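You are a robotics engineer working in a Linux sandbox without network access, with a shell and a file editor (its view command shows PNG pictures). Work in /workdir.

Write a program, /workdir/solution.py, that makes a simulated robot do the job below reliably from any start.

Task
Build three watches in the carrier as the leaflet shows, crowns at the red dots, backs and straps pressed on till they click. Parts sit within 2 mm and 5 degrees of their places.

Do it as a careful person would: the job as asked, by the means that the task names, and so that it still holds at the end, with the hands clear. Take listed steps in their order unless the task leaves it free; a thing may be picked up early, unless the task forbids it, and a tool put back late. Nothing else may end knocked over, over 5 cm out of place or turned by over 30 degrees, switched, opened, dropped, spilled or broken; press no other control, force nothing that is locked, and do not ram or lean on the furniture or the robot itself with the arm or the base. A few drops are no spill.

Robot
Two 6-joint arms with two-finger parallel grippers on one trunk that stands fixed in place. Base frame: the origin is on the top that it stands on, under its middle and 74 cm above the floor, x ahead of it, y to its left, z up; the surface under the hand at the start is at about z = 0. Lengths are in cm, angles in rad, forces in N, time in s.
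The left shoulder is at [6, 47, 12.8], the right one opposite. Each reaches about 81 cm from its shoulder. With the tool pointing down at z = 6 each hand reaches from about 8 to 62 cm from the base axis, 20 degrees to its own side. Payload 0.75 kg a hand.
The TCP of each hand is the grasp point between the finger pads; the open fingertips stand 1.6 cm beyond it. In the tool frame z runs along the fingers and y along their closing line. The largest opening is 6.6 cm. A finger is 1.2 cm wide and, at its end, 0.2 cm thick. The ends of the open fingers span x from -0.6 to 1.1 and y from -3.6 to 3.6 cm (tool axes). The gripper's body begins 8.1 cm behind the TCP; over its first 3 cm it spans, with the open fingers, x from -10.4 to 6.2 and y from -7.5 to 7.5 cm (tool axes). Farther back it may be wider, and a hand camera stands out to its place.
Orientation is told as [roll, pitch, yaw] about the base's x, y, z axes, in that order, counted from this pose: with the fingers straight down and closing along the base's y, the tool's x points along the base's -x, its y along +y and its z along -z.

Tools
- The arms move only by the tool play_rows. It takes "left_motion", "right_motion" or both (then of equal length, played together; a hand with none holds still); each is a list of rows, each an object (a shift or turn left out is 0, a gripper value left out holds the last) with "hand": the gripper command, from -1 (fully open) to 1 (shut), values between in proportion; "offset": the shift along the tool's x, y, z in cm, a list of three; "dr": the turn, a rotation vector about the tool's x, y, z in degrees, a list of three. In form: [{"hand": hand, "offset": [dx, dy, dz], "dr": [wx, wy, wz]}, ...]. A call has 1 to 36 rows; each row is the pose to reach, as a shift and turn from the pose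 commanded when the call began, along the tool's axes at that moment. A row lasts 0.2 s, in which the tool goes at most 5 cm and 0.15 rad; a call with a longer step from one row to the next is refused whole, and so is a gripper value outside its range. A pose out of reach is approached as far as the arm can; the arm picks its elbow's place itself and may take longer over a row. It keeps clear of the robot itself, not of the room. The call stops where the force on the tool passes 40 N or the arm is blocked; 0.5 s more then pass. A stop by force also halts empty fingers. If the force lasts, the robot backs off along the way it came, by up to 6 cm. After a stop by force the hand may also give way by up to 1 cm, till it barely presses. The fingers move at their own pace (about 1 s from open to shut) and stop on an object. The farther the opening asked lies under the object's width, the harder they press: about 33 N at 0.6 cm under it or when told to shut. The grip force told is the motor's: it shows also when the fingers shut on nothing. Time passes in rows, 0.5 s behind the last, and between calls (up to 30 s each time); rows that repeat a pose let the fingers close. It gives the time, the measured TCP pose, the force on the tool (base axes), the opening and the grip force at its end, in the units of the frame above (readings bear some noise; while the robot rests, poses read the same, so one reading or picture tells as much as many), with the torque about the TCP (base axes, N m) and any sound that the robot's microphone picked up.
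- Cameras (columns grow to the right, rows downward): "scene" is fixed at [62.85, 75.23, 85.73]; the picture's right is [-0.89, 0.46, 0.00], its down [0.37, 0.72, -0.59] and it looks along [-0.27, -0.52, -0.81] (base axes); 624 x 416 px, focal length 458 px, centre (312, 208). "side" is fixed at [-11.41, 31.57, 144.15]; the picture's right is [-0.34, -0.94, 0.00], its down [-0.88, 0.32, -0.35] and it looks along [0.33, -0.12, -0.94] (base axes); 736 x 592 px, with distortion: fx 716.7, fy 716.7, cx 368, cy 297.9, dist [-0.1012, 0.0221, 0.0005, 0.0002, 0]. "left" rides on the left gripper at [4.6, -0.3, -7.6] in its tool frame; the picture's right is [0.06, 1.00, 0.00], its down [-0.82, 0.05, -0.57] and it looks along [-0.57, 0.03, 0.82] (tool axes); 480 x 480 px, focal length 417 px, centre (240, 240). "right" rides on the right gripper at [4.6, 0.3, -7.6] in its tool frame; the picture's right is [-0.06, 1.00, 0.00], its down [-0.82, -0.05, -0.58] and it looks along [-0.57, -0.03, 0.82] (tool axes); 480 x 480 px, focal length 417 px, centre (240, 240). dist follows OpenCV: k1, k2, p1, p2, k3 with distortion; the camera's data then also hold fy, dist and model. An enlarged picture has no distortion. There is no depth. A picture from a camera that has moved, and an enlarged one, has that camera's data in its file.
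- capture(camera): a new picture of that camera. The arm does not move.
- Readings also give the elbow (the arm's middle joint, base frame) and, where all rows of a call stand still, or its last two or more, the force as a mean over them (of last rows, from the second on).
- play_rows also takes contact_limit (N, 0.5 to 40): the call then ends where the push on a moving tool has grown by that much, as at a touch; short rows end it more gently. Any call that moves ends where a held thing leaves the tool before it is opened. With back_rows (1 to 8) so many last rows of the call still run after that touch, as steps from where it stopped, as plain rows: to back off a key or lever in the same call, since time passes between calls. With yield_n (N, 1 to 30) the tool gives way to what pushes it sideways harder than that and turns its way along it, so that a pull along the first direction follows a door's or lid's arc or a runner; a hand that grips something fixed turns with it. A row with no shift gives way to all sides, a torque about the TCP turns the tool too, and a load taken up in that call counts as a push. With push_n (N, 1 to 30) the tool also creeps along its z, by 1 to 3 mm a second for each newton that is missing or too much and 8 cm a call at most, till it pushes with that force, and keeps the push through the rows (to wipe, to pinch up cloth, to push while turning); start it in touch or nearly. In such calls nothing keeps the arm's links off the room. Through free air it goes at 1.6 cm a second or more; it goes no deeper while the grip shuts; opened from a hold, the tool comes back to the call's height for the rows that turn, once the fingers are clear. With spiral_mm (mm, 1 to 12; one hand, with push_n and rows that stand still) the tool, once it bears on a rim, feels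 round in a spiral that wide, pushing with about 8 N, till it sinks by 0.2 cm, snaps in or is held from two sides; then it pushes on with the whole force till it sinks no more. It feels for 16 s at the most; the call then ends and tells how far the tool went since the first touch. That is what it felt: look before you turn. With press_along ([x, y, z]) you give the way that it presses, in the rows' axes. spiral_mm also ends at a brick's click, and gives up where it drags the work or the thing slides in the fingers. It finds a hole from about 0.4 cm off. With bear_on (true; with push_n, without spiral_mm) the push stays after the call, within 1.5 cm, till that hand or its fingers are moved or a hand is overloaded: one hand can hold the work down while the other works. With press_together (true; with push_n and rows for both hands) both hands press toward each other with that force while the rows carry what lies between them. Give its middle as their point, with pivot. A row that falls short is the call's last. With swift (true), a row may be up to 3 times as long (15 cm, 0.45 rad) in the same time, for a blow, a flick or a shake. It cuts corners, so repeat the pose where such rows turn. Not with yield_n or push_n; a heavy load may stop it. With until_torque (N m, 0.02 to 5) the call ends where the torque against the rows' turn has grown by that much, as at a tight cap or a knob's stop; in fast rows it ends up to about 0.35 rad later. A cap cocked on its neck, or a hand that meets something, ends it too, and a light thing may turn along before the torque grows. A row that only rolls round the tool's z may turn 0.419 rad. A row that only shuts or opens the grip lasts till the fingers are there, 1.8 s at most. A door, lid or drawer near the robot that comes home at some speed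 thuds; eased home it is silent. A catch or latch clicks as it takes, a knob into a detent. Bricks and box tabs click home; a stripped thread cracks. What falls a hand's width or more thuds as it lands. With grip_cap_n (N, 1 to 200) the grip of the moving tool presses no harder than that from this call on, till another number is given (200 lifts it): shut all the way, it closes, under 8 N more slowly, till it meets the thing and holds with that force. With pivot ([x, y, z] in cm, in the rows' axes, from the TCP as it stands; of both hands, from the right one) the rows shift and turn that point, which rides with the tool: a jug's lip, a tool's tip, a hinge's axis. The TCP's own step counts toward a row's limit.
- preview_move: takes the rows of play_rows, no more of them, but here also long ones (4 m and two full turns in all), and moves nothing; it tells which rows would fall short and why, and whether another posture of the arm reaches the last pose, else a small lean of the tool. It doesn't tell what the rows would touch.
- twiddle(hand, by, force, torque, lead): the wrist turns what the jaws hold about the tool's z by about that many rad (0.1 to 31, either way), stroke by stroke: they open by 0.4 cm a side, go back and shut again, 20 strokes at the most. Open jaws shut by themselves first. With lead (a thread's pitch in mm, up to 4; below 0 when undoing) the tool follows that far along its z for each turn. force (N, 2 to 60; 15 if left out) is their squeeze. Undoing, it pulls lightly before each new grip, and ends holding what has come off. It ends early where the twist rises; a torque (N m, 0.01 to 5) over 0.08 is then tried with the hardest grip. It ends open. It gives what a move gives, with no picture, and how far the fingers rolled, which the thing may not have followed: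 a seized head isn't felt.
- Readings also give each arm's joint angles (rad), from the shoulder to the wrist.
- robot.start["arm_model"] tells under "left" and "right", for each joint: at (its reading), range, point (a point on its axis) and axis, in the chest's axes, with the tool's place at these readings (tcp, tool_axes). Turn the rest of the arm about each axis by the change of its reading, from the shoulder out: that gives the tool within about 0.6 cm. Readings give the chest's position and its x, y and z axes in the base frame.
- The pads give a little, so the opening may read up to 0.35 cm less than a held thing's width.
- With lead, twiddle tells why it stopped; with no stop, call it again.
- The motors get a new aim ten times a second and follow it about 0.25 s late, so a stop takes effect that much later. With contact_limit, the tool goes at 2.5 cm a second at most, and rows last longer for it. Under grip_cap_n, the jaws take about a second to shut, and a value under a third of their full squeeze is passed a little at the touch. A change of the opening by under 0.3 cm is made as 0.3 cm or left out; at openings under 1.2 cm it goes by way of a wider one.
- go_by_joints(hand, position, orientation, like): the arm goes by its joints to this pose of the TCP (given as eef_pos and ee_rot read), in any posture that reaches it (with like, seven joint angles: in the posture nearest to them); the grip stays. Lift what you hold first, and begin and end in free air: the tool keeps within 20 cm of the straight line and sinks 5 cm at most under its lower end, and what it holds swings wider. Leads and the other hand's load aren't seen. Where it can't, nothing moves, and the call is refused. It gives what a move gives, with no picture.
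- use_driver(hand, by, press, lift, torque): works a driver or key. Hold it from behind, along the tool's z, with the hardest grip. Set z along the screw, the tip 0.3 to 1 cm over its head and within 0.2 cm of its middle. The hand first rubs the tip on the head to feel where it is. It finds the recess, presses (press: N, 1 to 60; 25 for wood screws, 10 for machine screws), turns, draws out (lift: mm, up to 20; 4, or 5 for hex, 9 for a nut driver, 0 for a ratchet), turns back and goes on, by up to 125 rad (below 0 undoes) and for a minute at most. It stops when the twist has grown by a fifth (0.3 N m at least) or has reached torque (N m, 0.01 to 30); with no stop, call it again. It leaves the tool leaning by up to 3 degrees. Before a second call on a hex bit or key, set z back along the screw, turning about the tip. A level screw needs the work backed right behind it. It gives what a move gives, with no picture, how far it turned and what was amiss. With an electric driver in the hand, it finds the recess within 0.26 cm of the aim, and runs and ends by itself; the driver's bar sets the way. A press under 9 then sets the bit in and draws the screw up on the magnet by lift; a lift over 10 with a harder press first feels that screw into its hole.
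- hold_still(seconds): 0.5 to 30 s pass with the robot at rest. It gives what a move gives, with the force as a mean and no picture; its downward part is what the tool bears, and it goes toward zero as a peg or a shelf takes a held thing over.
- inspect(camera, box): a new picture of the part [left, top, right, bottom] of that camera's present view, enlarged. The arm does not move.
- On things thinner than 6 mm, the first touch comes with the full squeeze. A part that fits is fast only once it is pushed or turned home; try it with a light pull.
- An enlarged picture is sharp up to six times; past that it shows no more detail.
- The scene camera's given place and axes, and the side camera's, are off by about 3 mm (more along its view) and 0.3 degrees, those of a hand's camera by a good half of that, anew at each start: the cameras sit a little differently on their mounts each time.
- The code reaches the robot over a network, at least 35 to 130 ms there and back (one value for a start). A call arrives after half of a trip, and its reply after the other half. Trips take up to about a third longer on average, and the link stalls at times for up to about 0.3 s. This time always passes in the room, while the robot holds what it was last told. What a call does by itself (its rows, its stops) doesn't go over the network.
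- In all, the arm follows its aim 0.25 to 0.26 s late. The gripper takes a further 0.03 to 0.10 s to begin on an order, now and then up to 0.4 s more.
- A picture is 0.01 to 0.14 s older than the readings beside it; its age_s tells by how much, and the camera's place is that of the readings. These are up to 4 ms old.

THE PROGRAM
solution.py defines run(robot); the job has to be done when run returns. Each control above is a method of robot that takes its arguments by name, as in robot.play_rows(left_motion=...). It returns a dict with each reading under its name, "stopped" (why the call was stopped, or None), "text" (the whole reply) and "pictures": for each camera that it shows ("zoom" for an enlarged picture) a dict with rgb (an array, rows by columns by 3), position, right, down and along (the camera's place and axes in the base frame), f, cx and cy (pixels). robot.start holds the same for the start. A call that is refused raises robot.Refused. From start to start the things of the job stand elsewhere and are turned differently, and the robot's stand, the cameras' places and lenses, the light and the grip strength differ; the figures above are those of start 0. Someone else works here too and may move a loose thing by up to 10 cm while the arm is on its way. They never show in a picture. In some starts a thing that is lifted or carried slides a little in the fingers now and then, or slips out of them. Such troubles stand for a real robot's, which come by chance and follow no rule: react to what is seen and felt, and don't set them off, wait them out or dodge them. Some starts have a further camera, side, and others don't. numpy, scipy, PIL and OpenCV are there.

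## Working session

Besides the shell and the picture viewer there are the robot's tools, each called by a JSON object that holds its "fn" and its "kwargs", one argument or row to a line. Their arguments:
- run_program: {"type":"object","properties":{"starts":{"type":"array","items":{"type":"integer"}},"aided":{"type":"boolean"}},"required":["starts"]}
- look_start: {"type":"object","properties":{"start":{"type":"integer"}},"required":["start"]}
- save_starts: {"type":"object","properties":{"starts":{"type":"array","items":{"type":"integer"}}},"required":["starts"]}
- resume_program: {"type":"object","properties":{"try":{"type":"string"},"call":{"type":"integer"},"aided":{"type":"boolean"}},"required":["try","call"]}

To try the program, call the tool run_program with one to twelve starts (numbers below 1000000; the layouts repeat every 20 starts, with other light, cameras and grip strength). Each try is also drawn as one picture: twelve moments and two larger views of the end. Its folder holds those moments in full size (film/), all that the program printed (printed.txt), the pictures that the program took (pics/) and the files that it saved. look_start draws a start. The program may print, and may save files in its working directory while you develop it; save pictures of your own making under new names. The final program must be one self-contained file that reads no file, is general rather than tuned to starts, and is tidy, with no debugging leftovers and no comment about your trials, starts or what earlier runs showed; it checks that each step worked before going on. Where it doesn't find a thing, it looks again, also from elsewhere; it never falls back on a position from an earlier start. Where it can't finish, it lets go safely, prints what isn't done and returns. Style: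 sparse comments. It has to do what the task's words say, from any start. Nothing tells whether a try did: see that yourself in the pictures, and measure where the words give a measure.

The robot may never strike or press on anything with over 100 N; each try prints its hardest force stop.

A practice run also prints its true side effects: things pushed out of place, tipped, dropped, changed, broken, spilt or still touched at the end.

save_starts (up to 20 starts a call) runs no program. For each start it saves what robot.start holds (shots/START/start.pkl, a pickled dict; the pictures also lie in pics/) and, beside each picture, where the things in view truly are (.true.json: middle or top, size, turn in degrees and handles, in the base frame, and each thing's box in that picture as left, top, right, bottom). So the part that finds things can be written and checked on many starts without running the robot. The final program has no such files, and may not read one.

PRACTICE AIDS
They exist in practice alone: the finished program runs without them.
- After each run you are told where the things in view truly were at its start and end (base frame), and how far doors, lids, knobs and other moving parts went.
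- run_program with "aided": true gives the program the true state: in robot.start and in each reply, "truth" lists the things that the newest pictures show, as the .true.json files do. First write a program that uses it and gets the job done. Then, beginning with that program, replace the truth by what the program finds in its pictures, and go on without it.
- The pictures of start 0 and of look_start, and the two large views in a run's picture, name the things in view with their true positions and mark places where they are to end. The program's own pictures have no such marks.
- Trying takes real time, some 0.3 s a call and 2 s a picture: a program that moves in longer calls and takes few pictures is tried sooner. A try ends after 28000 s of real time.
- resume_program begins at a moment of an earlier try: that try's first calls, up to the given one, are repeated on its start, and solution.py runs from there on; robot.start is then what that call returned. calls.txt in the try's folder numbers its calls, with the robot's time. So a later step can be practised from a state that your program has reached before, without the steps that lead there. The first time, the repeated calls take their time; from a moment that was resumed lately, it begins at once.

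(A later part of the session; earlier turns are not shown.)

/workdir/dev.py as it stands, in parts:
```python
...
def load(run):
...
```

```bash
cd /workdir && cat hooks.py body_main.py survey.py dev.py ts.py sm.sh lg.sh; ls runs | tail -30
```

```text
# ================= development hooks
import pickle, time, sys, traceback, resource
cv2.setNumThreads(1)
np.set_printoptions(suppress=True, linewidth=200)
_T0 = time.time(); _fit = fit; _fits = []; _n = [0]; _job = [None]; _LOG = []
_out = []; _calls = [0]
def say(*a):
    if not _out: _out.append(open('log.txt', 'w', buffering=1))
    print('[%4.0f c%d]' % (max(x.reply.get('clock', 0) for x in _job[0].arms.values()), _calls[0]), *a, file=_out[0])
def _name(shape):
    j = _job[0]
    if shape is j.shape: return 'carrier'
    return next((p.name for p in j.parts if p.shape is shape), '?')
def fit(pic, shape, M0, doubt, others=(), ground='mat', slide=0, reach=8, **k):
    f = _fit(pic, shape, M0, doubt, others, ground, slide, reach, **k)
    if sys._getframe(1).f_code.co_name not in ('attempt',) and hasattr(pic, 'eye') and _job[0].shape is not None:
        d = step_of(inv(M0) @ f.M)
        if VERBOSE: say('    fit p%d %s share %.2f n %d err %.2f moved' % (pic.n, _name(shape), f.share, f.count, f.error), np.round(d[:3], 2), np.round(np.degrees(d[3:]), 1))
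        pic.fits = [g for g in getattr(pic, 'fits', []) if g[0] is not shape] + [(shape, f)]
        _keep(dict(n=pic.n, name=_name(shape), M0=M0, M=f.M, doubt=doubt, ground=ground, slide=slide, reach=reach, share=f.share, tint=next((p.tint for p in _job[0].parts if p.shape is shape), None),
                         others=[(_name(s), next((p.tint for p in _job[0].parts if p.shape is s), None), M) for s, M in others], opening=pic.opening))
        im = pic.rgb[..., ::-1].astype(np.uint8).copy()
        for _, g in pic.fits:
            if hasattr(g, 'marks'):
                for uv, ok in zip(pic.project(apply(g.M, g.marks.X)), g.good):
                    cv2.circle(im, tuple(int(v) for v in np.round(uv * 8)), 6, (0, 255, 0) if ok else (0, 0, 255), -1, cv2.LINE_AA, 3)
        cv2.imwrite('o%03d.jpg' % pic.n, im[::-1, ::-1], [cv2.IMWRITE_JPEG_QUALITY, 92])
    return f
def _keep(d):
    with open('stream.pkl', 'ab') as f: pickle.dump(d, f)
_look = Arm.look
def _look2(self):
    pic = _look(self); _n[0] += 1; pic.n = _n[0]; pic.opening = self.opening
    _keep(dict(n=pic.n, side=self.side, png=cv2.imencode('.png', pic.rgb.astype(np.uint8))[1], f=pic.f, centre=pic.centre, size=pic.size, told=pic.told, eye=pic.eye, mount=self.mount, opening=self.opening))
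    return pic
Arm.look = _look2
_enlarge = Arm.enlarge
def _enlarge2(self, pic, at, size):
    z = _enlarge(self, pic, at, size); _n[0] += 1; z.n = _n[0]; z.opening = self.opening
    _keep(dict(n=z.n, side=self.side, png=cv2.imencode('.png', z.rgb.astype(np.uint8))[1], f=z.f, centre=z.centre, size=z.size, told=z.told, eye=z.eye, mount=self.mount, opening=self.opening))
    return z
Arm.enlarge = _enlarge2
_level = Part.lies_level
def _level2(self):
    if sys._getframe(1).f_code.co_name == 'inspect':
        say(' seen p%d' % _n[0], self.name, _s(inv(self.seat) @ self.at), self.seated() if self.fault()[0] < 2 else 'away')
        if TRUTH and self.name == 'cell' and self.fault()[0] < 2:
            at = _job[0].carrier @ self.at
            t = _job[0].arms['left'].robot.r.capture(camera='scene').get('truth') or []; _calls[0] += 1
            say('  CELL', [x['centre'] for x in t if 'cell' in x['name'] and norm(np.subtract(x['centre'][:2], at[:2, 3])) < 3])
    return _level(self)
Part.lies_level = _level2
_press = Arm.press
def _press2(self, point, forces, sway=0.0):
    _press(self, point, forces, sway)
    if sway and self.sent is not None:
        _job[0].sight(self); say('  TOP', np.round((inv(self.carrier()) @ self.hand)[:3, 3], 2))
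Arm.press = _press2
def _trace(cls, name, show):
    old = getattr(cls, name)
    def new(self, *a, **k):
        try:
            r = old(self, *a, **k)
        except Trouble as e:
            say('  !', name, e); raise
        show(self, r, *a, **k); return r
    setattr(cls, name, new)
def _p(T): return np.round(np.r_[T[:3, 3], np.degrees(yaw_of(T) if T[2, 2] > 0 else heading_of(T))], 2)
def _s(T): d = step_of(T); return '%s %s' % (np.round(d[:3], 2), np.round(np.degrees(d[3:]), 1))
def _servo(self, r, arm, observe, goal, *a, **k):
    g = arm.grasp if arm.held else np.eye(4); m = apart(goal() @ g, arm.hand @ g); say('  servo', r, 'p%d' % _n[0], np.round(m[:3], 2), np.round(np.degrees(m[3:]), 1), 'r %.0f' % arm.span(arm.hand))
_trace(Job, 'servo', _servo)
_trace(Job, 'find', lambda s, r, part: say('FOUND', part.label, _p(r if r is not None else part.at), 'p%d' % _n[0]))
_trace(Job, 'pick', lambda s, r, arm, part, hold, grip, T: say(' picked', part.label, arm.side, 'heading %.0f lean %.0f' % (np.degrees(heading_of(grip)), np.degrees(np.arccos(-grip[2, 2]))), 'opening', arm.opening, arm.reply[arm.side + '_grip_force'], _s(arm.grasp @ grip)))
_trace(Job, 'put', lambda s, r, arm, spot: say(' put', 'seat' if spot is None else spot[:2, 3]))
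_trace(Job, 'install', lambda s, r, part: say('INSTALL', part.label, part.done, 'real %.0f' % (time.time() - _T0), 'MB', resource.getrusage(0).ru_maxrss // 1024))
_trace(Job, 'press', lambda s, r, part: say(' pressed', part.label, part.clicked))
_trace(Job, 'nudge', lambda s, r, part: say(' nudged', part.label))
_trace(Job, 'find_carrier', lambda s, r: say('carrier', _p(s.carrier), [p.label for p in s.parts[:3]]))
_send = Arm.send
def _send2(self, steps, opening=None, **o):
    r = _send(self, steps, opening, **o)
    if r['stopped'] or 'heard' in r['text']: say('   EVENT', (r['stopped'] or '')[:90], [l for l in r['text'].split('\n') if 'heard' in l])
    if opening is not None and len(steps) == 2: say('   fingers %.2f ->' % opening, self.opening, r[self.side + '_grip_force'], _p(self.hand))
    if sys._getframe(2).f_code.co_name == 'press': say('   press', r[self.side + '_contact_force'], _p(self.hand))
    return r
Arm.send = _send2
class _Robot:
    def __init__(self, r):
        self.r = r; self.start = r.start; self.Refused = r.Refused
        if RESUME: _calls[0] = RESUME[0]
        if not all(s in r.start.get('pictures', {}) for s in ('left', 'right')):
            self.start = dict(r.start); self.start.update(self.hold_still(seconds=1.0))
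            self.start['pictures'] = {s: self.capture(camera=s)['pictures'][s] for s in ('left', 'right')}
            self.start['arm_model'] = r.start['arm_model']
    def __getattr__(self, name):
        def call(**k):
            reply = getattr(self.r, name)(**k); _calls[0] += 1; return reply
        return call
_guesses = Job.guesses
def _guesses2(self, part):
    n = len(self.shots)
    for g in _guesses(self, part):
        say('  guess', _p(g)); yield g
_shoot = Job.shoot; _sweep = [0]
def _shoot2(self, *a, **k):
    _sweep[0] += 1
    if _sweep[0] > SHOTS: raise SystemError('too many views')
    return _shoot(self, *a, **k)
Job.shoot = _shoot2; Job.guesses = _guesses2; SHOTS = 50
_recover = Job.recover
def _truth(job, name=None):
    r = job.arms['left'].robot.r; seen = {}
    for cam in ('scene', 'side', 'left', 'right'):
        try: t = r.capture(camera=cam).get('truth') or []; _calls[0] += 1
        except Exception: continue
        for x in (t['things'] if isinstance(t, dict) and 'things' in t else t): seen[x['name'], tuple(x.get('centre', ()))] = x
    key = {'holed': 'holed', 'buckle': 'buckle', 'back': 'back', 'case': 'case', 'board': 'board', 'cell': 'cell', None: ''}[name]
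    return ['%s %s y%s t%s' % (x['name'].split()[0], x.get('centre'), x.get('yaw'), x.get('tilt')) for x in seen.values() if key in x['name']]
_part = [None]
def _recover2(self, blind=False):
    _recover(self, blind); part = _part[0]
    if TRUTH and part.at is None: say('  TRUTH', part.name, '; '.join(_truth(self, part.name)), 'trail', np.round(part.trail).tolist())
Job.recover = _recover2; TRUTH = False
_STATES = {}
def _save(job):
    _STATES[_calls[0]] = pickle.dumps(dict(
        parts=[(p.name, p.lane, p.tint, p.at, p.trail, p.done) for p in job.parts], carrier=job.carrier, tints=job.tints,
        arms={s: {k: getattr(a, k) for k in ('levels', 'carriers', 'mounts', 'trim', 'sent', 'parked', 'mount', 'socket')} for s, a in job.arms.items()}))
    pickle.dump(_STATES, open('state.pkl', 'wb'))
def _restore(job, data):
    d = pickle.loads(data); job.carrier = d['carrier']; job.prepare(d['tints'])
    for p, (name, lane, tint, at, last, done) in zip(job.parts, d['parts']): p.at, p.trail, p.done = at, last, done
    for s, a in job.arms.items(): a.__dict__.update(d['arms'][s])
_install = Job.install
def _install2(self, part):
    _part[0] = part; _save(self); _install(self, part); _save(self)
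Job.install = _install2
def _main(robot, body):
    job = _job[0] = Job(_Robot(robot))
    try:
        if RESUME and RESUME[1]:
            import base64; _restore(job, base64.b64decode(RESUME[1])); job.find_carrier = lambda: None
        body(job)
    except BaseException:
        say(traceback.format_exc()); print(traceback.format_exc()[-400:])
    finally:
        print('real', time.time() - _T0)
VERBOSE=True; ATTEMPTS=12; SHOTS=70; TRUTH=True
def body(job):
    job.find_carrier()
    for part in job.parts:
        if not part.done and (part.base is None or part.base.done): job.install(part)
    print('missing',[p.label for p in job.parts if not p.done])
def run(robot): _main(robot, body)
def survey(job, at, name, heights=(6,), headings=(0,60,-60,120,-120,180), R=110):
    out=[]
    for arm in job.arms.values():
        for h in headings:
            for height in heights:
                c=apply(arm.carrier(),at)
                hand=flat(c[0],c[1],c[2]+height,np.radians(h))@upright(-0.55*height,0,0)
                if job.strain(arm,hand,0)>1.5: continue
                try:
                    job.go(arm,hand,OPEN)
                    pic=job.sight(arm,True)
                except Trouble as e:
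                    say(e); continue
                uv=pic.project(apply(pic.M,at)); uv=np.clip(np.round(uv),R,480-R)
                z=arm.robot.inspect(camera=arm.side,box=[int(uv[0]-R),int(uv[1]-R),int(uv[0]+R),int(uv[1]+R)])['pictures']['zoom']
                out.append(dict(n=pic.n,M=pic.M,zoom=z,side=arm.side))
                pickle.dump(out,open(name+'.pkl','wb'))
import pickle,glob,sys,time
for f in sorted(glob.glob('/workdir/src/*.py')): exec(compile(open(f).read(),f,'exec'))
from dbg import overlay
from mont import mont
rad=np.radians; deg=np.degrees
np.set_printoptions(suppress=True,linewidth=200)
def start(i): return pickle.load(open(f'/workdir/shots/{i}/start.pkl','rb'))
def repic(d):
    p=Picture.__new__(Picture); p.__dict__.update(d); p.blocked=[(finger_shape(d["opening"],8),d["mount"])]; return p
def survey(n):
    return [(s,repic(d)) for s,d in pickle.load(open(glob.glob(f'/workdir/runs/0[12][90]_start{n}/log.pkl')[0],'rb'))]
SURV=[20,21,23,27,29,31,33,38]
def load(run):
    d=glob.glob(f'/workdir/runs/{run}*')[0]
    if glob.glob(d+'/stream.pkl'):
        P,L=[],[]; f=open(d+'/stream.pkl','rb')
        try:
            while 1:
                e=pickle.load(f); (P if 'png' in e else L).append(e)
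        except Exception: pass
    else: P,L=pickle.load(open(d+'/log.pkl','rb'))
    pics={}
    for d in P:
        d=dict(d); d['rgb']=cv2.imdecode(d.pop('png'),1); pics[d['n']]=d
    return pics,L
def shp(name,tint,opening=None):
    return shape_of('carrier',TINTS) if name=='carrier' else finger_shape(opening,8) if name=='?' else shape_of(name,tint)
def refit(pics,e,**k):
    p=repic(pics[e['n']]); a=dict(M0=e['M0'],doubt=e['doubt'],ground=e['ground'],slide=e['slide'],reach=e['reach'],others=[(shp(n,t,e['opening']),M) for n,t,M in e['others']]); a.update(k)
    return p,fit(p,shp(e['name'],e['tint']),**a)
def crop(p,fs,c,R=100,S=3,gain=1.4):
    im=overlay(p,fs,S,gain); return cv2.getRectSubPix(im,(2*R*S,2*R*S),(float(c[0])*S,float(c[1])*S))[::-1,::-1].copy()
def last(L,n,name): return [e for e in L if e['n']==n and e['name']==name][-1]
from dev import *
import json
def raw(path,opening=6.6):
    d=json.load(open(path.replace('.png','.json'))); d['rgb']=cv2.imread(path)[...,::-1]
    return d
def show(pics,kind,tint,xys,out='v/a.png'):
    global DEBUG
    import dev
    ims=[]
    for p,xy in zip(pics,xys):
        fs=[]
        def dbg(kind,tint,ok,f,like,pic,signed):
            T=pic.eye@f.M@pose(bounds(kind).mean(0))
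            print('   %.0f'%dbg.note,ok,'share %.2f n %d match %.2f shown %.2f'%(f.share,f.count,like.match,like.shown),signed,like.tint(tint),np.round(T[:3,3],1),'yaw %.0f tilt %.0f'%(deg(yaw_of(T)),deg(tilt_of(T))))
            if ok and f.share+like.match+0.3*signed>0.9: fs.append(f)
        dev.DEBUG=dbg; t=time.time(); r=list(strays(p,kind,tint,xy)); print(getattr(p,'n',0),'%.1fs'%(time.time()-t))
        ims.append(overlay(p,fs,1,1.2)[::-1,::-1].copy())
    mont(out,ims,3)
if __name__=='__main__':
    pics,L=load('042_start58')
    ps=[repic(pics[n]) for n in (194,198,201)]
    for f in ('495_right','501_right','507_left'):
        p=Picture(raw(f'runs/041_start25/pics/{f}.png')); p.eye=p.told; q=ps[0]; p.blocked=q.blocked; ps.append(p)
    show(ps,'back','black',[(27,-18)]*3+[(28,2)]*3)
# summary of the notable lines
for r in "$@"; do for d in runs/$r*; do echo == $d; grep -E '^\[.*\](   ! |   EVENT|   TRUTH|   servo False| INSTALL.*False|  seen.*False|  pressed.*False| Traceback)' $d/log.txt | grep -v "heard: snap" | cut -c1-${W:-150} | head -${N:-30}; done; done
for r in "$@"; do echo == $r; grep -v 'fit p' runs/$r*/log.txt | cut -c1-200; done
027_start25
027_start31
028_start25
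029_start25
030_start25
031_start25
032_start25
033_start25
034_start25
035_start25
036_start25
037_start25
038_start25
039_start25
040_start25
040_start31
040_start40
040_start43
040_start47
040_start58
041_start25
041_start31
041_start40
041_start43
041_start47
041_start58
042_start40
042_start43
042_start47
042_start58
```

```bash
cd /workdir && python ts.py; cat col.py | head -60; ls runs/042_start58 | head -20; ls runs/042_start58/pics | wc -l; df -h . | tail -1; cat dbg.py mont.py
```

```text
   65 True share 0.87 n 106 match 0.17 shown 1.00 True black [ 27.  -20.6   0.9] yaw 65 tilt 1
   55 True share 0.49 n 40 match 0.37 shown 1.00 False black [ 28.3 -21.2   1.1] yaw -18 tilt 38
   50 True share 0.50 n 27 match 0.23 shown 1.00 True black [ 31.7 -23.2   1.6] yaw -24 tilt 35
   48 True share 0.46 n 26 match 0.14 shown 1.00 False black [ 31.6 -22.4   1.4] yaw 9 tilt 36
   44 True share 0.39 n 22 match 0.24 shown 1.00 False black [ 31.4 -24.5   1.5] yaw -15 tilt 34
   39 True share 0.47 n 27 match 0.22 shown 1.00 False black [ 32.1 -14.8   1.4] yaw -102 tilt 35
   39 True share 0.52 n 43 match 0.13 shown 1.00 False black [ 27.7 -22.8   1.5] yaw 172 tilt 33
   38 True share 0.43 n 32 match 0.12 shown 1.00 False black [ 37.1 -29.1   1.4] yaw 67 tilt 39
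194 0.5s
   68 True share 0.96 n 89 match 0.23 shown 1.00 True black [ 27.3 -20.3   0.8] yaw 64 tilt 14
   53 False share 0.40 n 37 match 0.01 shown 1.00 False white [ 32.  -23.5   1.2] yaw -110 tilt 24
   52 False share 0.54 n 36 match -0.12 shown 1.00 False white [ 32.4 -23.5   1.4] yaw -16 tilt 30
   51 False share 0.62 n 44 match 0.01 shown 1.00 True white [ 32.3 -23.3   0.8] yaw 160 tilt 36
   48 False share 0.51 n 40 match -0.14 shown 1.00 False white [ 31.2 -23.4   1.5] yaw -91 tilt 24
   48 False share 0.35 n 25 match -0.09 shown 1.00 False white [ 30.9 -23.    1.6] yaw 13 tilt 35
   47 True share 0.89 n 31 match 0.11 shown 1.00 False black [36.8 -9.4  1.7] yaw -95 tilt 39
   45 True share 0.58 n 30 match 0.07 shown 1.00 False black [32.7 -8.   1.3] yaw -171 tilt 37
198 0.5s
   66 True share 0.71 n 100 match 0.27 shown 1.00 True black [ 27.  -20.4   1.3] yaw 62 tilt 22
   52 True share 0.51 n 50 match 0.11 shown 1.00 False black [ 31.9 -23.    1.3] yaw -14 tilt 37
   51 False share 0.38 n 40 match -0.19 shown 1.00 False white [ 30.9 -22.8   1.5] yaw -6 tilt 31
   49 True share 0.67 n 50 match 0.09 shown 1.00 False black [32.7 -8.   1. ] yaw -169 tilt 34
   49 True share 0.79 n 37 match 0.08 shown 1.00 False black [36.6 -9.7  1.5] yaw 89 tilt 37
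   47 False share 0.47 n 20 match -0.00 shown 1.00 False pink [36.3 -7.2  1.2] yaw -148 tilt 41
   47 True share 0.38 n 36 match 0.10 shown 1.00 False black [ 31.9 -23.5   1.6] yaw 14 tilt 37
   44 True share 0.47 n 61 match -0.15 shown 1.00 False black [ 29.5 -21.8   1.4] yaw -119 tilt 33
201 0.5s
   78 True share 0.92 n 55 match 0.15 shown 1.00 False black [32.1 -1.5  1.4] yaw -91 tilt 6
   66 True share 0.92 n 24 match 0.08 shown 1.00 False black [33.4 -1.5  1.4] yaw -90 tilt 35
   57 True share 0.88 n 22 match -0.04 shown 1.00 False black [33.3  6.8  1.3] yaw -82 tilt 36
   56 True share 0.65 n 58 match 0.17 shown 1.00 False black [30.8  6.7  1.4] yaw 101 tilt 37
   55 True share 0.76 n 51 match 0.38 shown 1.00 False black [31.4  7.   1. ] yaw 80 tilt 21
   55 True share 0.72 n 42 match 0.22 shown 1.00 False black [31.9  7.3  1.1] yaw -16 tilt 40
   53 True share 0.81 n 30 match 0.33 shown 1.00 False black [29.2  6.2  1.5] yaw 93 tilt 35
   51 True share 0.68 n 61 match 0.11 shown 1.00 False black [29.5  3.4  2.1] yaw 149 tilt 41
0 0.5s
   78 True share 0.84 n 65 match 0.12 shown 1.00 False black [31.5 -1.7  1. ] yaw 90 tilt 10
   56 True share 0.77 n 62 match 0.27 shown 1.00 True black [29.5  3.   1.3] yaw -116 tilt 31
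   50 True share 0.74 n 40 match 0.09 shown 1.00 False black [27.8 -9.4  1.3] yaw 9 tilt 33
   50 True share 0.51 n 42 match 0.14 shown 1.00 False black [30.   3.2  1.7] yaw 153 tilt 37
   47 True share 0.57 n 46 match 0.03 shown 1.00 False black [28.8 -1.4  1.7] yaw 79 tilt 37
   47 True share 0.52 n 25 match 0.10 shown 1.00 False black [31.4 -8.9  1.5] yaw -172 tilt 34
   45 True share 0.64 n 38 match -0.02 shown 1.00 False black [27.7 -2.2  1.4] yaw -178 tilt 33
   45 True share 0.55 n 36 match 0.05 shown 1.00 False black [27.8 -1.4  1.5] yaw 24 tilt 36
0 0.5s
   60 True share 0.67 n 49 match 0.15 shown 0.88 False black [30.9  0.5  1.5] yaw 176 tilt 35
   58 True share 0.72 n 55 match -0.08 shown 1.00 False black [30.3  9.2  1.4] yaw -95 tilt 18
   57 True share 0.67 n 39 match 0.16 shown 1.00 False black [29.2  4.9  1.4] yaw 164 tilt 32
   53 False share 0.76 n 52 match 0.30 shown 1.00 False white [31.3  9.3  1.2] yaw -11 tilt 28
   52 True share 0.63 n 61 match 0.25 shown 1.00 False black [32.1  8.7  0.7] yaw -91 tilt 40
   51 True share 0.73 n 37 match -0.05 shown 1.00 False black [32.8  8.9  1.4] yaw -93 tilt 29
   51 True share 0.56 n 48 match 0.02 shown 1.00 False black [28.3  0.6  1.6] yaw 77 tilt 35
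   50 True share 0.50 n 43 match 0.00 shown 1.00 False black [29.7  8.   1.3] yaw -168 tilt 23
0 0.5s
from dev import *
rng=np.random.default_rng(0)
def feats(p):
    im=p.smooth(0.8)+6
    L=im.mean(-1); small=cv2.resize(np.clip(L,0,255).astype(np.uint8),(120,120),interpolation=cv2.INTER_AREA)
    return im,L
S={}
for run in sys.argv[1:]:
  for d in sorted(glob.glob(f'runs/{run}*')):
    pics,L=load(d[5:]); per={}
    es=[e for e in L if e['share']>0.75 and e['name'] not in('?',) and pics[e['n']]['f']<600]
    for e in es[::4]:
        p=repic(pics[e['n']])
        if e['name']=='carrier': continue
        scene=[(shp(e['name'],e['tint']),e['M'])]+[(shp(n,t,e['opening']),M) for n,t,M in e['others']]
        uv=np.stack(np.meshgrid(np.arange(2,478,3.),np.arange(200,478,3.)),-1)
        dep,mat,nor,own=[a.reshape(uv.shape[:2]+a.shape[1:]) for a in cast(p,scene,uv.reshape(-1,2),e['ground'])]
        rgb=p.sample(uv)+6; lum=rgb.mean(-1); car=[k for k,(s,_) in enumerate(scene) if s is shape_of('carrier',TINTS)]
        ground=(mat==PLATE_PAINT)&(own>0) if car else own<0
        if ground.sum()<200: continue
        ref=np.median(lum[ground]); up=np.abs(nor@e['M'][:3,2])>0.8
        for k,name in enumerate(MATERIALS):
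            m=(mat==k)&up&((own==0)|(np.isin(own,car)&(name in('gold','plate')))|((own<0)&(not car)))
            m=cv2.erode(m.astype(np.uint8),np.ones((3,3)) if name not in('green','diode','pcb') else np.ones((2,2)))>0
            if m.sum()<2: continue
            c=rgb[m][rng.integers(m.sum(),size=20)]
            F=np.c_[np.log(c[:,0]/c[:,1]),np.log(c[:,2]/c[:,1]),np.log(c.mean(1)/ref),c.mean(1)]
            S.setdefault((name,'plate' if car else e['ground']),[]).append(F)
for k in sorted(S):
    F=np.vstack(S[k]); q=np.percentile(F,[5,50,95],axis=0)
    print('%-14s %4d'%('/'.join(k),len(F)//20),' | '.join('%5.2f %5.2f %5.2f'%tuple(q[:,i]) for i in range(3)),'| %3.0f %3.0f %3.0f'%tuple(q[:,3]))
calls.txt
film
film.png
log.txt
o007.jpg
o008.jpg
o009.jpg
o010.jpg
o011.jpg
o012.jpg
o013.jpg
o014.jpg
o015.jpg
o018.jpg
o019.jpg
o020.jpg
o021.jpg
o022.jpg
o023.jpg
o024.jpg
708
/dev/vda        252G  4.5G   77G   6% /
import numpy as np,cv2
def overlay(pic,fits,scale=1,gain=1):
    im=(255*(pic.rgb[...,::-1]/255)**(1/gain)).astype(np.uint8)
    im=cv2.resize(im,None,fx=scale,fy=scale,interpolation=cv2.INTER_CUBIC)
    for f in fits:
        if not hasattr(f,'marks'): continue
        Y=f.marks.X@f.M[:3,:3].T+f.M[:3,3]
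        for uv,g in zip((pic.project(Y)+.5)*scale-.5,f.good):
            cv2.circle(im,tuple(int(v) for v in np.round(uv*8)),8,(0,255,0) if g else (0,0,255),-1,cv2.LINE_AA,3)
    return im
import sys,cv2,numpy as np
def mont(out,files,cols=2,size=None):
    ims=[cv2.imread(f) if isinstance(f,str) else f for f in files]
    if size: ims=[cv2.resize(i,(size,int(size*i.shape[0]/i.shape[1])),interpolation=cv2.INTER_AREA) for i in ims]
    h=max(i.shape[0] for i in ims); w=max(i.shape[1] for i in ims)
    rows=(len(ims)+cols-1)//cols
    M=np.zeros((rows*h,cols*w,3),np.uint8)
    for k,i in enumerate(ims): M[k//cols*h:k//cols*h+i.shape[0],k%cols*w:k%cols*w+i.shape[1]]=i
    cv2.imwrite(out,M)
if __name__=='__main__':
    mont(sys.argv[1],sys.argv[4:],int(sys.argv[2]),int(sys.argv[3]) or None)
```

View /workdir/v/a.png

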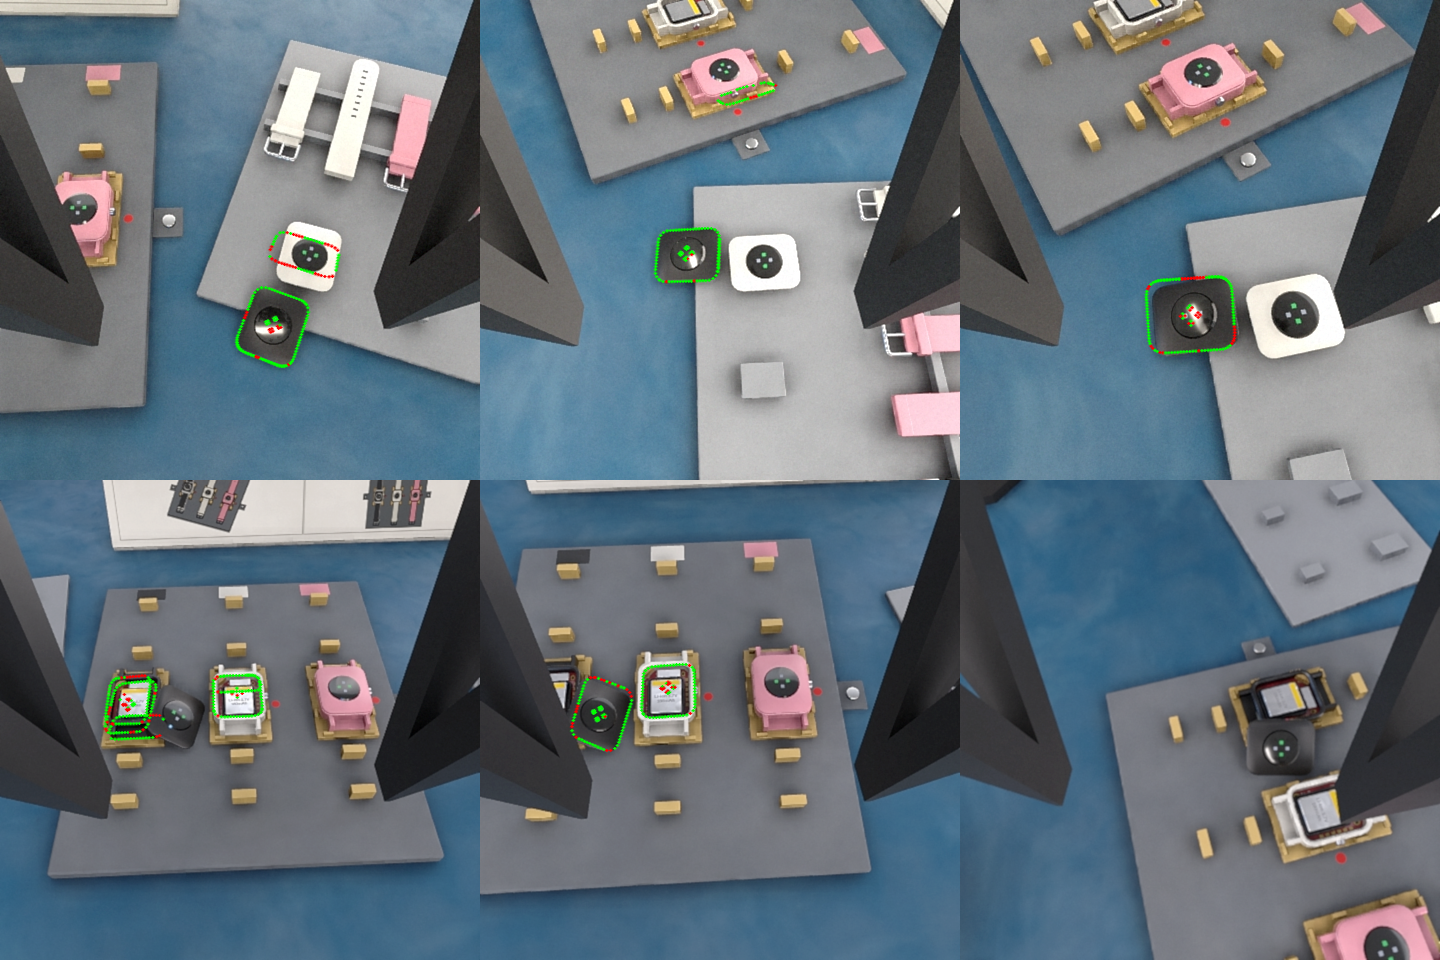

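```bash
cd /workdir && ls shots/0 shots/0/pics; python - <<'P'
import json,glob
t=json.load(open(glob.glob('shots/0/pics/*scene*.true.json')[0]))
t=t['things'] if isinstance(t,dict) and 'things' in t else t
for x in t[:30]: print(x)
P
grep TRUTH runs/04[012]*/log.txt | cut -c1-260
```

```text
shots/0:
pics
start.pkl

shots/0/pics:
000_left.json
000_left.png
000_left.true.json
000_right.json
000_right.png
000_right.true.json
000_scene.json
000_scene.png
000_scene.true.json
000_side.json
000_side.png
000_side.true.json
{'name': 'black watch case', 'centre': [32.7, 29.3, 0.5], 'size': [4.2, 6.3, 1.0], 'yaw': -119.0, 'tilt': 0, 'foot_top_z': [0.0, 1.1], 'box': [322, 226, 351, 243]}
{'name': 'framed main board', 'centre': [49.9, 45.0, 1.5], 'size': [3.2, 3.9, 0.4], 'yaw': -85.0, 'tilt': 0, 'foot_top_z': [1.3, 1.7], 'box': [286, 317, 311, 338]}
{'name': 'silver watch cell', 'centre': [42.3, 44.3, 1.5], 'size': [2.1, 2.5, 0.4], 'yaw': -85.0, 'tilt': 0, 'foot_top_z': [1.3, 1.7], 'box': [323, 300, 339, 315]}
{'name': 'white watch case', 'centre': [37.7, 59.0, 0.5], 'size': [4.2, 6.3, 1.0], 'yaw': 56.0, 'tilt': 0, 'foot_top_z': [0.0, 1.1], 'box': [374, 352, 410, 377]}
{'name': 'framed main board', 'centre': [50.6, 37.5, 1.5], 'size': [3.2, 3.9, 0.4], 'yaw': -85.0, 'tilt': 0, 'foot_top_z': [1.3, 1.7], 'box': [267, 288, 290, 307]}
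{'name': 'silver watch cell', 'centre': [43.0, 36.8, 1.5], 'size': [2.1, 2.5, 0.4], 'yaw': -85.0, 'tilt': 0, 'foot_top_z': [1.3, 1.7], 'box': [303, 272, 318, 286]}
{'name': 'pink watch case', 'centre': [30.7, 43.9, 0.5], 'size': [4.2, 6.3, 1.0], 'yaw': 101.0, 'tilt': 0, 'foot_top_z': [0.0, 1.1], 'box': [363, 268, 396, 297]}
{'name': 'framed main board', 'centre': [51.3, 30.1, 1.5], 'size': [3.2, 3.9, 0.4], 'yaw': -85.0, 'tilt': 0, 'foot_top_z': [1.3, 1.7], 'box': [249, 260, 271, 279]}
{'name': 'silver watch cell', 'centre': [43.7, 29.4, 1.5], 'size': [2.1, 2.5, 0.4], 'yaw': -85.0, 'tilt': 0, 'foot_top_z': [1.3, 1.7], 'box': [284, 246, 299, 259]}
{'name': 'black back cover', 'centre': [19.3, -26.0, 1.6], 'size': [3.8, 4.5, 0.6], 'yaw': -111.0, 'tilt': 0, 'foot_top_z': [1.3, 1.9], 'box': [275, 69, 286, 77]}
{'name': 'black buckle strap', 'centre': [31.0, -29.7, 1.4], 'size': [2.7, 9.1, 0.8], 'yaw': -111.0, 'tilt': 0, 'foot_top_z': [1.0, 1.8], 'box': [225, 73, 257, 82]}
{'name': 'black holed strap', 'centre': [30.6, -34.5, 1.3], 'size': [2.2, 11.9, 0.6], 'yaw': -111.0, 'tilt': 0, 'foot_top_z': [1.0, 1.6], 'box': [216, 64, 257, 72]}
{'name': 'white back cover', 'centre': [24.6, -12.0, 1.6], 'size': [3.8, 4.5, 0.6], 'yaw': -111.0, 'tilt': 0, 'foot_top_z': [1.3, 1.9], 'box': [279, 102, 297, 113]}
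{'name': 'white buckle strap', 'centre': [37.4, -12.5, 1.4], 'size': [2.7, 9.1, 0.8], 'yaw': -111.0, 'tilt': 0, 'foot_top_z': [1.0, 1.8], 'box': [226, 117, 261, 127]}
{'name': 'white holed strap', 'centre': [37.1, -17.3, 1.3], 'size': [2.2, 11.9, 0.6], 'yaw': -111.0, 'tilt': 0, 'foot_top_z': [1.0, 1.6], 'box': [216, 105, 260, 115]}
{'name': 'pink back cover', 'centre': [22.0, -19.0, 1.6], 'size': [3.8, 4.5, 0.6], 'yaw': -111.0, 'tilt': 0, 'foot_top_z': [1.3, 1.9], 'box': [277, 84, 292, 94]}
runs/040_start25/log.txt:[ 232 c149]   TRUTH board framed [20.5, 4.0, 1.2] y-90.0 t0; framed [42.9, 27.9, 1.5] y-82.0 t0; framed [44.0, 20.5, 1.5] y-82.0 t0 last [20.49726833  4.30330207]
runs/040_start25/log.txt:[ 259 c169]   TRUTH board framed [20.5, 4.0, 1.2] y-90.0 t0; framed [42.9, 27.9, 1.5] y-82.0 t0; framed [43.9, 20.5, 3.1] y-82.0 t4 last [44.23617927 20.54621109]
runs/040_start25/log.txt:[ 323 c221]   TRUTH board framed [20.5, 3.9, 1.2] y-90.0 t0; framed [20.6, 4.2, 1.7] y-89.0 t2; framed [43.9, 20.5, 1.5] y-82.0 t0 last [20.66254737  4.20301131]
runs/040_start25/log.txt:[ 388 c273]   TRUTH board framed [20.6, 3.8, 1.2] y-90.0 t0; framed [20.7, 4.7, 1.7] y-87.0 t8; framed [20.6, 4.1, 2.2] y-89.0 t8 last [20.77196696  3.97205554]
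runs/040_start31/log.txt:[ 252 c166]   TRUTH board framed [38.5, 36.3, 1.5] y-92.0 t0; framed [15.2, 4.0, 1.2] y-90.0 t0; framed [37.9, 21.4, 1.5] y-92.0 t0 last [13.76725749  2.84182977]
runs/040_start31/log.txt:[ 257 c173]   TRUTH board framed [38.5, 36.3, 1.5] y-92.0 t0; framed [15.2, 4.0, 1.2] y-90.0 t0; framed [37.9, 21.4, 1.5] y-92.0 t0 last [13.76725749  2.84182977]
runs/040_start31/log.txt:[ 261 c180]   TRUTH board framed [38.5, 36.3, 1.5] y-92.0 t0; framed [15.2, 4.0, 1.2] y-90.0 t0; framed [37.9, 21.4, 1.5] y-92.0 t0 last [13.76725749  2.84182977]
runs/040_start31/log.txt:[ 266 c187]   TRUTH board framed [38.5, 36.3, 1.5] y-92.0 t0; framed [15.2, 4.0, 1.2] y-90.0 t0; framed [37.9, 21.4, 1.5] y-92.0 t0 last [13.76725749  2.84182977]
runs/040_start31/log.txt:[ 270 c194]   TRUTH board framed [38.5, 36.3, 1.5] y-92.0 t0; framed [15.2, 4.0, 1.2] y-90.0 t0; framed [37.9, 21.4, 1.5] y-92.0 t0 last [13.76725749  2.84182977]
runs/040_start31/log.txt:[ 434 c336]   TRUTH cell silver [24.6, 8.0, 2.2] y-90.0 t2; silver [24.7, -0.1, 2.2] y-89.0 t1; silver [30.3, 21.7, 1.5] y-92.0 t0 last [23.8674797  -1.06841522]
runs/040_start31/log.txt:[ 449 c357]   TRUTH cell silver [24.6, 8.0, 2.2] y-90.0 t2; silver [24.7, -0.1, 2.2] y-89.0 t1 last [23.90994072 -1.15451069]
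runs/040_start31/log.txt:[ 464 c378]   TRUTH cell silver [24.6, 8.0, 2.2] y-90.0 t2; silver [24.6, 0.0, 2.2] y-89.0 t1 last [23.89406355 -1.09741554]
runs/040_start31/log.txt:[ 482 c401]   TRUTH cell silver [24.6, 8.0, 2.2] y-90.0 t2; silver [24.6, 0.0, 2.2] y-89.0 t1 last [23.83789015 -1.03255764]
runs/040_start31/log.txt:[ 619 c480]   TRUTH back black [15.1, -3.9, 1.3] y-90.0 t0; white [17.5, -26.3, 1.6] y-74.0 t0; pink [25.0, -8.0, 2.6] y-90.0 t0 last [14.48937093 -5.01966212]
runs/040_start31/log.txt:[ 627 c490]   TRUTH back black [15.1, -3.9, 1.3] y-90.0 t0; white [17.5, -26.3, 1.6] y-74.0 t0; pink [25.0, -8.0, 2.6] y-90.0 t0 last [14.08743049 -5.12084385]
runs/040_start31/log.txt:[ 636 c500]   TRUTH back black [15.1, -3.9, 1.3] y-90.0 t0; white [17.5, -26.3, 1.6] y-74.0 t0; pink [25.0, -8.0, 2.6] y-90.0 t0 last [14.07202616 -5.09825886]
runs/040_start31/log.txt:[ 646 c511]   TRUTH back black [15.1, -3.9, 1.3] y-90.0 t0; white [17.5, -26.3, 1.6] y-74.0 t0; pink [25.0, -8.0, 2.6] y-90.0 t0 last [14.06866522 -5.10549287]
runs/040_start31/log.txt:[ 987 c736]   TRUTH holed black [18.9, 4.1, 1.4] y-90.0 t4; white [30.7, -23.2, 1.3] y-74.0 t0 last [14.39247956  4.57628534]
runs/040_start31/log.txt:[1000 c744]   TRUTH holed black [18.9, 4.1, 1.4] y-90.0 t4; white [30.7, -23.2, 1.3] y-74.0 t0 last [14.39247956  4.57628534]
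runs/040_start31/log.txt:[1004 c751]   TRUTH holed black [18.9, 4.1, 1.4] y-90.0 t4; white [30.7, -23.2, 1.3] y-74.0 t0 last [14.39247956  4.57628534]
runs/040_start31/log.txt:[1009 c758]   TRUTH holed black [18.9, 4.1, 1.4] y-90.0 t4; white [30.7, -23.2, 1.3] y-74.0 t0 last [14.39247956  4.57628534]
runs/040_start31/log.txt:[1013 c765]   TRUTH holed black [18.9, 4.1, 1.4] y-90.0 t4; white [30.7, -23.2, 1.3] y-74.0 t0 last [14.39247956  4.57628534]
runs/040_start40/log.txt:[ 296 c219]   TRUTH cell silver [42.4, 44.3, 1.5] y-85.0 t0; silver [43.1, 36.8, 1.5] y-85.0 t0; silver [34.7, 2.0, 2.2] y-90.0 t1 last [34.80792965  1.94016378]
runs/040_start40/log.txt:[ 310 c240]   TRUTH cell silver [42.4, 44.3, 1.5] y-85.0 t0; silver [43.1, 36.8, 1.5] y-85.0 t0; silver [34.7, 2.0, 2.2] y-90.0 t1 last [34.7333117   1.94931856]
runs/040_start40/log.txt:[ 325 c262]   TRUTH cell silver [42.4, 44.3, 1.5] y-85.0 t0; silver [43.1, 36.8, 1.5] y-85.0 t0; silver [34.7, 1.9, 2.2] y-90.0 t1 last [34.78076105  1.90468925]
runs/040_start40/log.txt:[ 338 c283]   TRUTH cell silver [42.4, 44.3, 1.5] y-85.0 t0; silver [43.1, 36.8, 1.5] y-85.0 t0; silver [34.7, 1.9, 2.2] y-90.0 t1 last [34.77010062  1.90361591]
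runs/040_start40/log.txt:[ 440 c394]   TRUTH cell silver [34.7, 17.9, 2.2] y-90.0 t1; silver [34.7, 9.9, 2.2] y-90.0 t1; silver [34.7, 1.9, 2.2] y-90.0 t1 last [34.81860478  9.94013521]
runs/040_start40/log.txt:[ 454 c415]   TRUTH cell silver [34.7, 17.9, 2.2] y-90.0 t1; silver [34.8, 9.9, 2.2] y-90.0 t1; silver [34.7, 1.9, 2.2] y-90.0 t1 last [34.82606739  9.93131349]
runs/040_start40/log.txt:[ 471 c438]   TRUTH cell silver [34.7, 17.9, 2.2] y-90.0 t1; silver [34.7, 9.9, 2.2] y-90.0 t1; silver [34.7, 1.9, 2.2] y-90.0 t1 last [34.86404177  9.85076711]
runs/040_start40/log.txt:[ 482 c453]   TRUTH cell silver [34.7, 17.9, 2.2] y-90.0 t1; silver [34.7, 9.9, 2.2] y-89.0 t1; silver [34.7, 1.9, 2.2] y-90.0 t1 last [34.77043572  9.92086429]
runs/040_start40/log.txt:[ 676 c585]   TRUTH back black [35.0, 18.0, 2.6] y-90.0 t0; white [25.2, 6.0, 1.3] y-90.0 t0; pink [35.0, 2.0, 2.6] y-90.0 t0 last [24.70456718  6.16964712]
runs/040_start40/log.txt:[ 698 c598]   TRUTH back black [35.0, 18.0, 2.6] y-90.0 t0; white [28.2, 6.8, 1.3] y-91.0 t0; pink [35.0, 2.0, 2.6] y-90.0 t0 last [25.01318469  5.94487367]
runs/040_start43/log.txt:[ 265 c158]   TRUTH board framed [25.3, -6.0, 1.2] y-90.0 t0; framed [48.9, 16.9, 1.5] y-84.0 t0; framed [49.6, 9.5, 1.5] y-84.0 t0 last [25.23820871 -5.97374477]
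runs/040_start43/log.txt:[ 335 c211]   TRUTH board framed [25.4, -6.3, 1.2] y-89.0 t0; framed [25.2, -6.4, 1.7] y-89.0 t2; framed [49.6, 9.5, 1.5] y-84.0 t0 last [25.20329107 -5.98459423]
runs/040_start47/log.txt:[ 430 c324]   TRUTH cell silver [31.9, 51.6, 1.5] y-90.0 t0; silver [15.1, 14.1, 1.2] y-90.0 t0; silver [31.9, 36.6, 1.5] y-90.0 t0 last [14.82080773 13.75107545]
runs/040_start58/log.txt:[ 117 c61]   TRUTH case black [19.5, 24.3, 0.5] y-133.0 t0; white [57.4, 37.3, 0.5] y138.0 t0; pink [35.0, -8.2, 1.9] y-90.0 t0 last [23.73073665 19.62084277]
runs/040_start58/log.txt:[ 272 c161]   TRUTH board framed [45.3, 36.3, 1.5] y-97.0 t0; framed [25.0, 4.1, 1.2] y-90.0 t0; framed [43.5, 21.4, 1.5] y-97.0 t0 last [24.40149063  3.74753852]
runs/040_start58/log.txt:[ 343 c218]   TRUTH board framed [45.3, 36.3, 1.5] y-97.0 t0; framed [25.1, 4.0, 1.2] y-90.0 t0; framed [25.0, 3.7, 1.7] y-91.0 t0 last [24.52581803  3.73040644]
runs/041_start25/log.txt:[ 642 c447]   TRUTH back black [28.5, 4.7, 2.0] y-105.0 t30; white [20.1, -28.7, 1.6] y-78.0 t0; pink [30.0, -8.0, 2.6] y-90.0 t0 trail [[22.0, -0.0], [22.0, 0.0], [21.0, -4.0]]
runs/041_start31/log.txt:[ 860 c615]   TRUTH buckle black [18.1, 8.0, 2.2] y-90.0 t0; white [28.1, -19.3, 1.4] y-75.0 t0; pink [18.1, -8.1, 2.2] y-90.0 t0 trail [[28.0, -19.0], [29.0, -18.0], [28.0, -19.0]]
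runs/041_start40/log.txt:[ 506 c378]   TRUTH cell silver [34.7, 17.9, 2.2] y-90.0 t0; silver [34.8, 10.0, 2.0] y-90.0 t0; silver [34.6, 2.0, 2.0] y-90.0 t0 trail [[35.0, 10.0], [35.0, 10.0], [35.0, 10.0]]
runs/041_start40/log.txt:[ 641 c472]   TRUTH back black [25.5, 6.0, 1.3] y-90.0 t0; white [24.6, -12.0, 1.6] y-111.0 t0; pink [35.0, 2.0, 2.6] y-90.0 t0 trail [[25.0, 6.0]]
runs/041_start40/log.txt:[ 682 c494]   TRUTH back black [25.5, 6.0, 1.3] y-90.0 t0; white [24.6, -12.0, 1.6] y-111.0 t0; pink [35.0, 2.0, 2.6] y-90.0 t0 trail [[26.0, 6.0]]
runs/041_start40/log.txt:[ 813 c582]   TRUTH back black [35.0, 18.0, 2.6] y-92.0 t0; white [25.5, 5.9, 1.3] y-90.0 t0; pink [35.0, 2.0, 2.6] y-90.0 t0 trail [[25.0, 6.0]]
runs/041_start43/log.txt:[1110 c746]   TRUTH holed black [43.2, -2.0, 2.1] y-90.0 t0; white [41.4, -38.5, 1.3] y-112.0 t0; pink [43.3, -18.2, 2.1] y-91.0 t0 trail [[36.0, -3.0]]
runs/041_start47/log.txt:[ 903 c686]   TRUTH buckle black [18.1, 18.0, 2.2] y-90.0 t0; white [35.2, -9.3, 1.4] y-95.0 t0; pink [18.0, 1.9, 2.2] y-90.0 t0 trail [[24.0, 17.0]]
runs/041_start58/log.txt:[ 711 c484]   TRUTH back black [27.8, -5.3, 1.3] y-108.0 t0; white [30.9, -23.1, 1.6] y-110.0 t0; pink [35.0, -8.0, 2.6] y-90.0 t0 trail [[28.0, -9.0], [27.0, -21.0], [26.0, -37.0]]
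runs/042_start40/log.txt:[ 650 c489]   TRUTH back black [35.0, 18.0, 2.6] y-90.0 t0; white [25.4, 6.0, 1.3] y-90.0 t0; pink [35.0, 2.0, 2.6] y-90.0 t0 trail [[26.0, 6.0], [26.0, 6.0], [26.0, 6.0]]
runs/042_start43/log.txt:[ 193 c109]   TRUTH case black [35.0, -2.1, 1.9] y-90.0 t0; white [26.4, -6.7, 2.0] y3.0 t11; pink [35.0, -18.1, 1.9] y-90.0 t0 trail [[24.0, -8.0], [22.0, -7.0], [17.0, -6.0]]
runs/042_start43/log.txt:[ 763 c542]   TRUTH cell silver [34.7, -2.0, 2.0] y-92.0 t0; silver [34.8, -17.9, 2.1] y-91.0 t1; silver [34.7, -9.9, 2.0] y-90.0 t0 trail [[35.0, -11.0], [35.0, -11.0], [35.0, -11.0]]
runs/042_start43/log.txt:[ 792 c564]   TRUTH cell silver [34.7, -2.0, 2.0] y-92.0 t0; silver [34.8, -17.9, 2.1] y-91.0 t1; silver [34.7, -9.9, 2.0] y-90.0 t0 trail [[36.0, -11.0]]
runs/042_start43/log.txt:[ 814 c580]   TRUTH cell silver [34.7, -2.0, 2.0] y-92.0 t0; silver [34.8, -17.9, 2.1] y-91.0 t1; silver [34.7, -9.9, 2.0] y-90.0 t0 trail [[34.0, -11.0]]
runs/042_start58/log.txt:[ 349 c208]   TRUTH cell silver [28.8, 8.9, 1.8] y-87.0 t29; silver [36.8, 29.8, 1.5] y-97.0 t0; silver [35.9, 22.3, 1.5] y-97.0 t0 trail [[28.0, 6.0], [32.0, 20.0], [38.0, 37.0]]
runs/042_start58/log.txt:[ 688 c485]   TRUTH back black [27.0, -20.7, 0.7] y-114.0 t12; white [31.4, -23.4, 1.6] y-109.0 t0; pink [35.0, -8.0, 2.6] y-90.0 t0 trail [[27.0, -18.0], [27.0, -25.0], [26.0, -37.0]]
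runs/042_start58/log.txt:[1410 c855]   TRUTH holed black [43.3, 8.0, 2.1] y-90.0 t0; white [42.3, -26.9, 1.3] y-113.0 t0; pink [43.2, -8.1, 2.1] y-90.0 t0 trail [[42.0, -25.0], [42.0, -25.0], [43.0, -28.0]]
```

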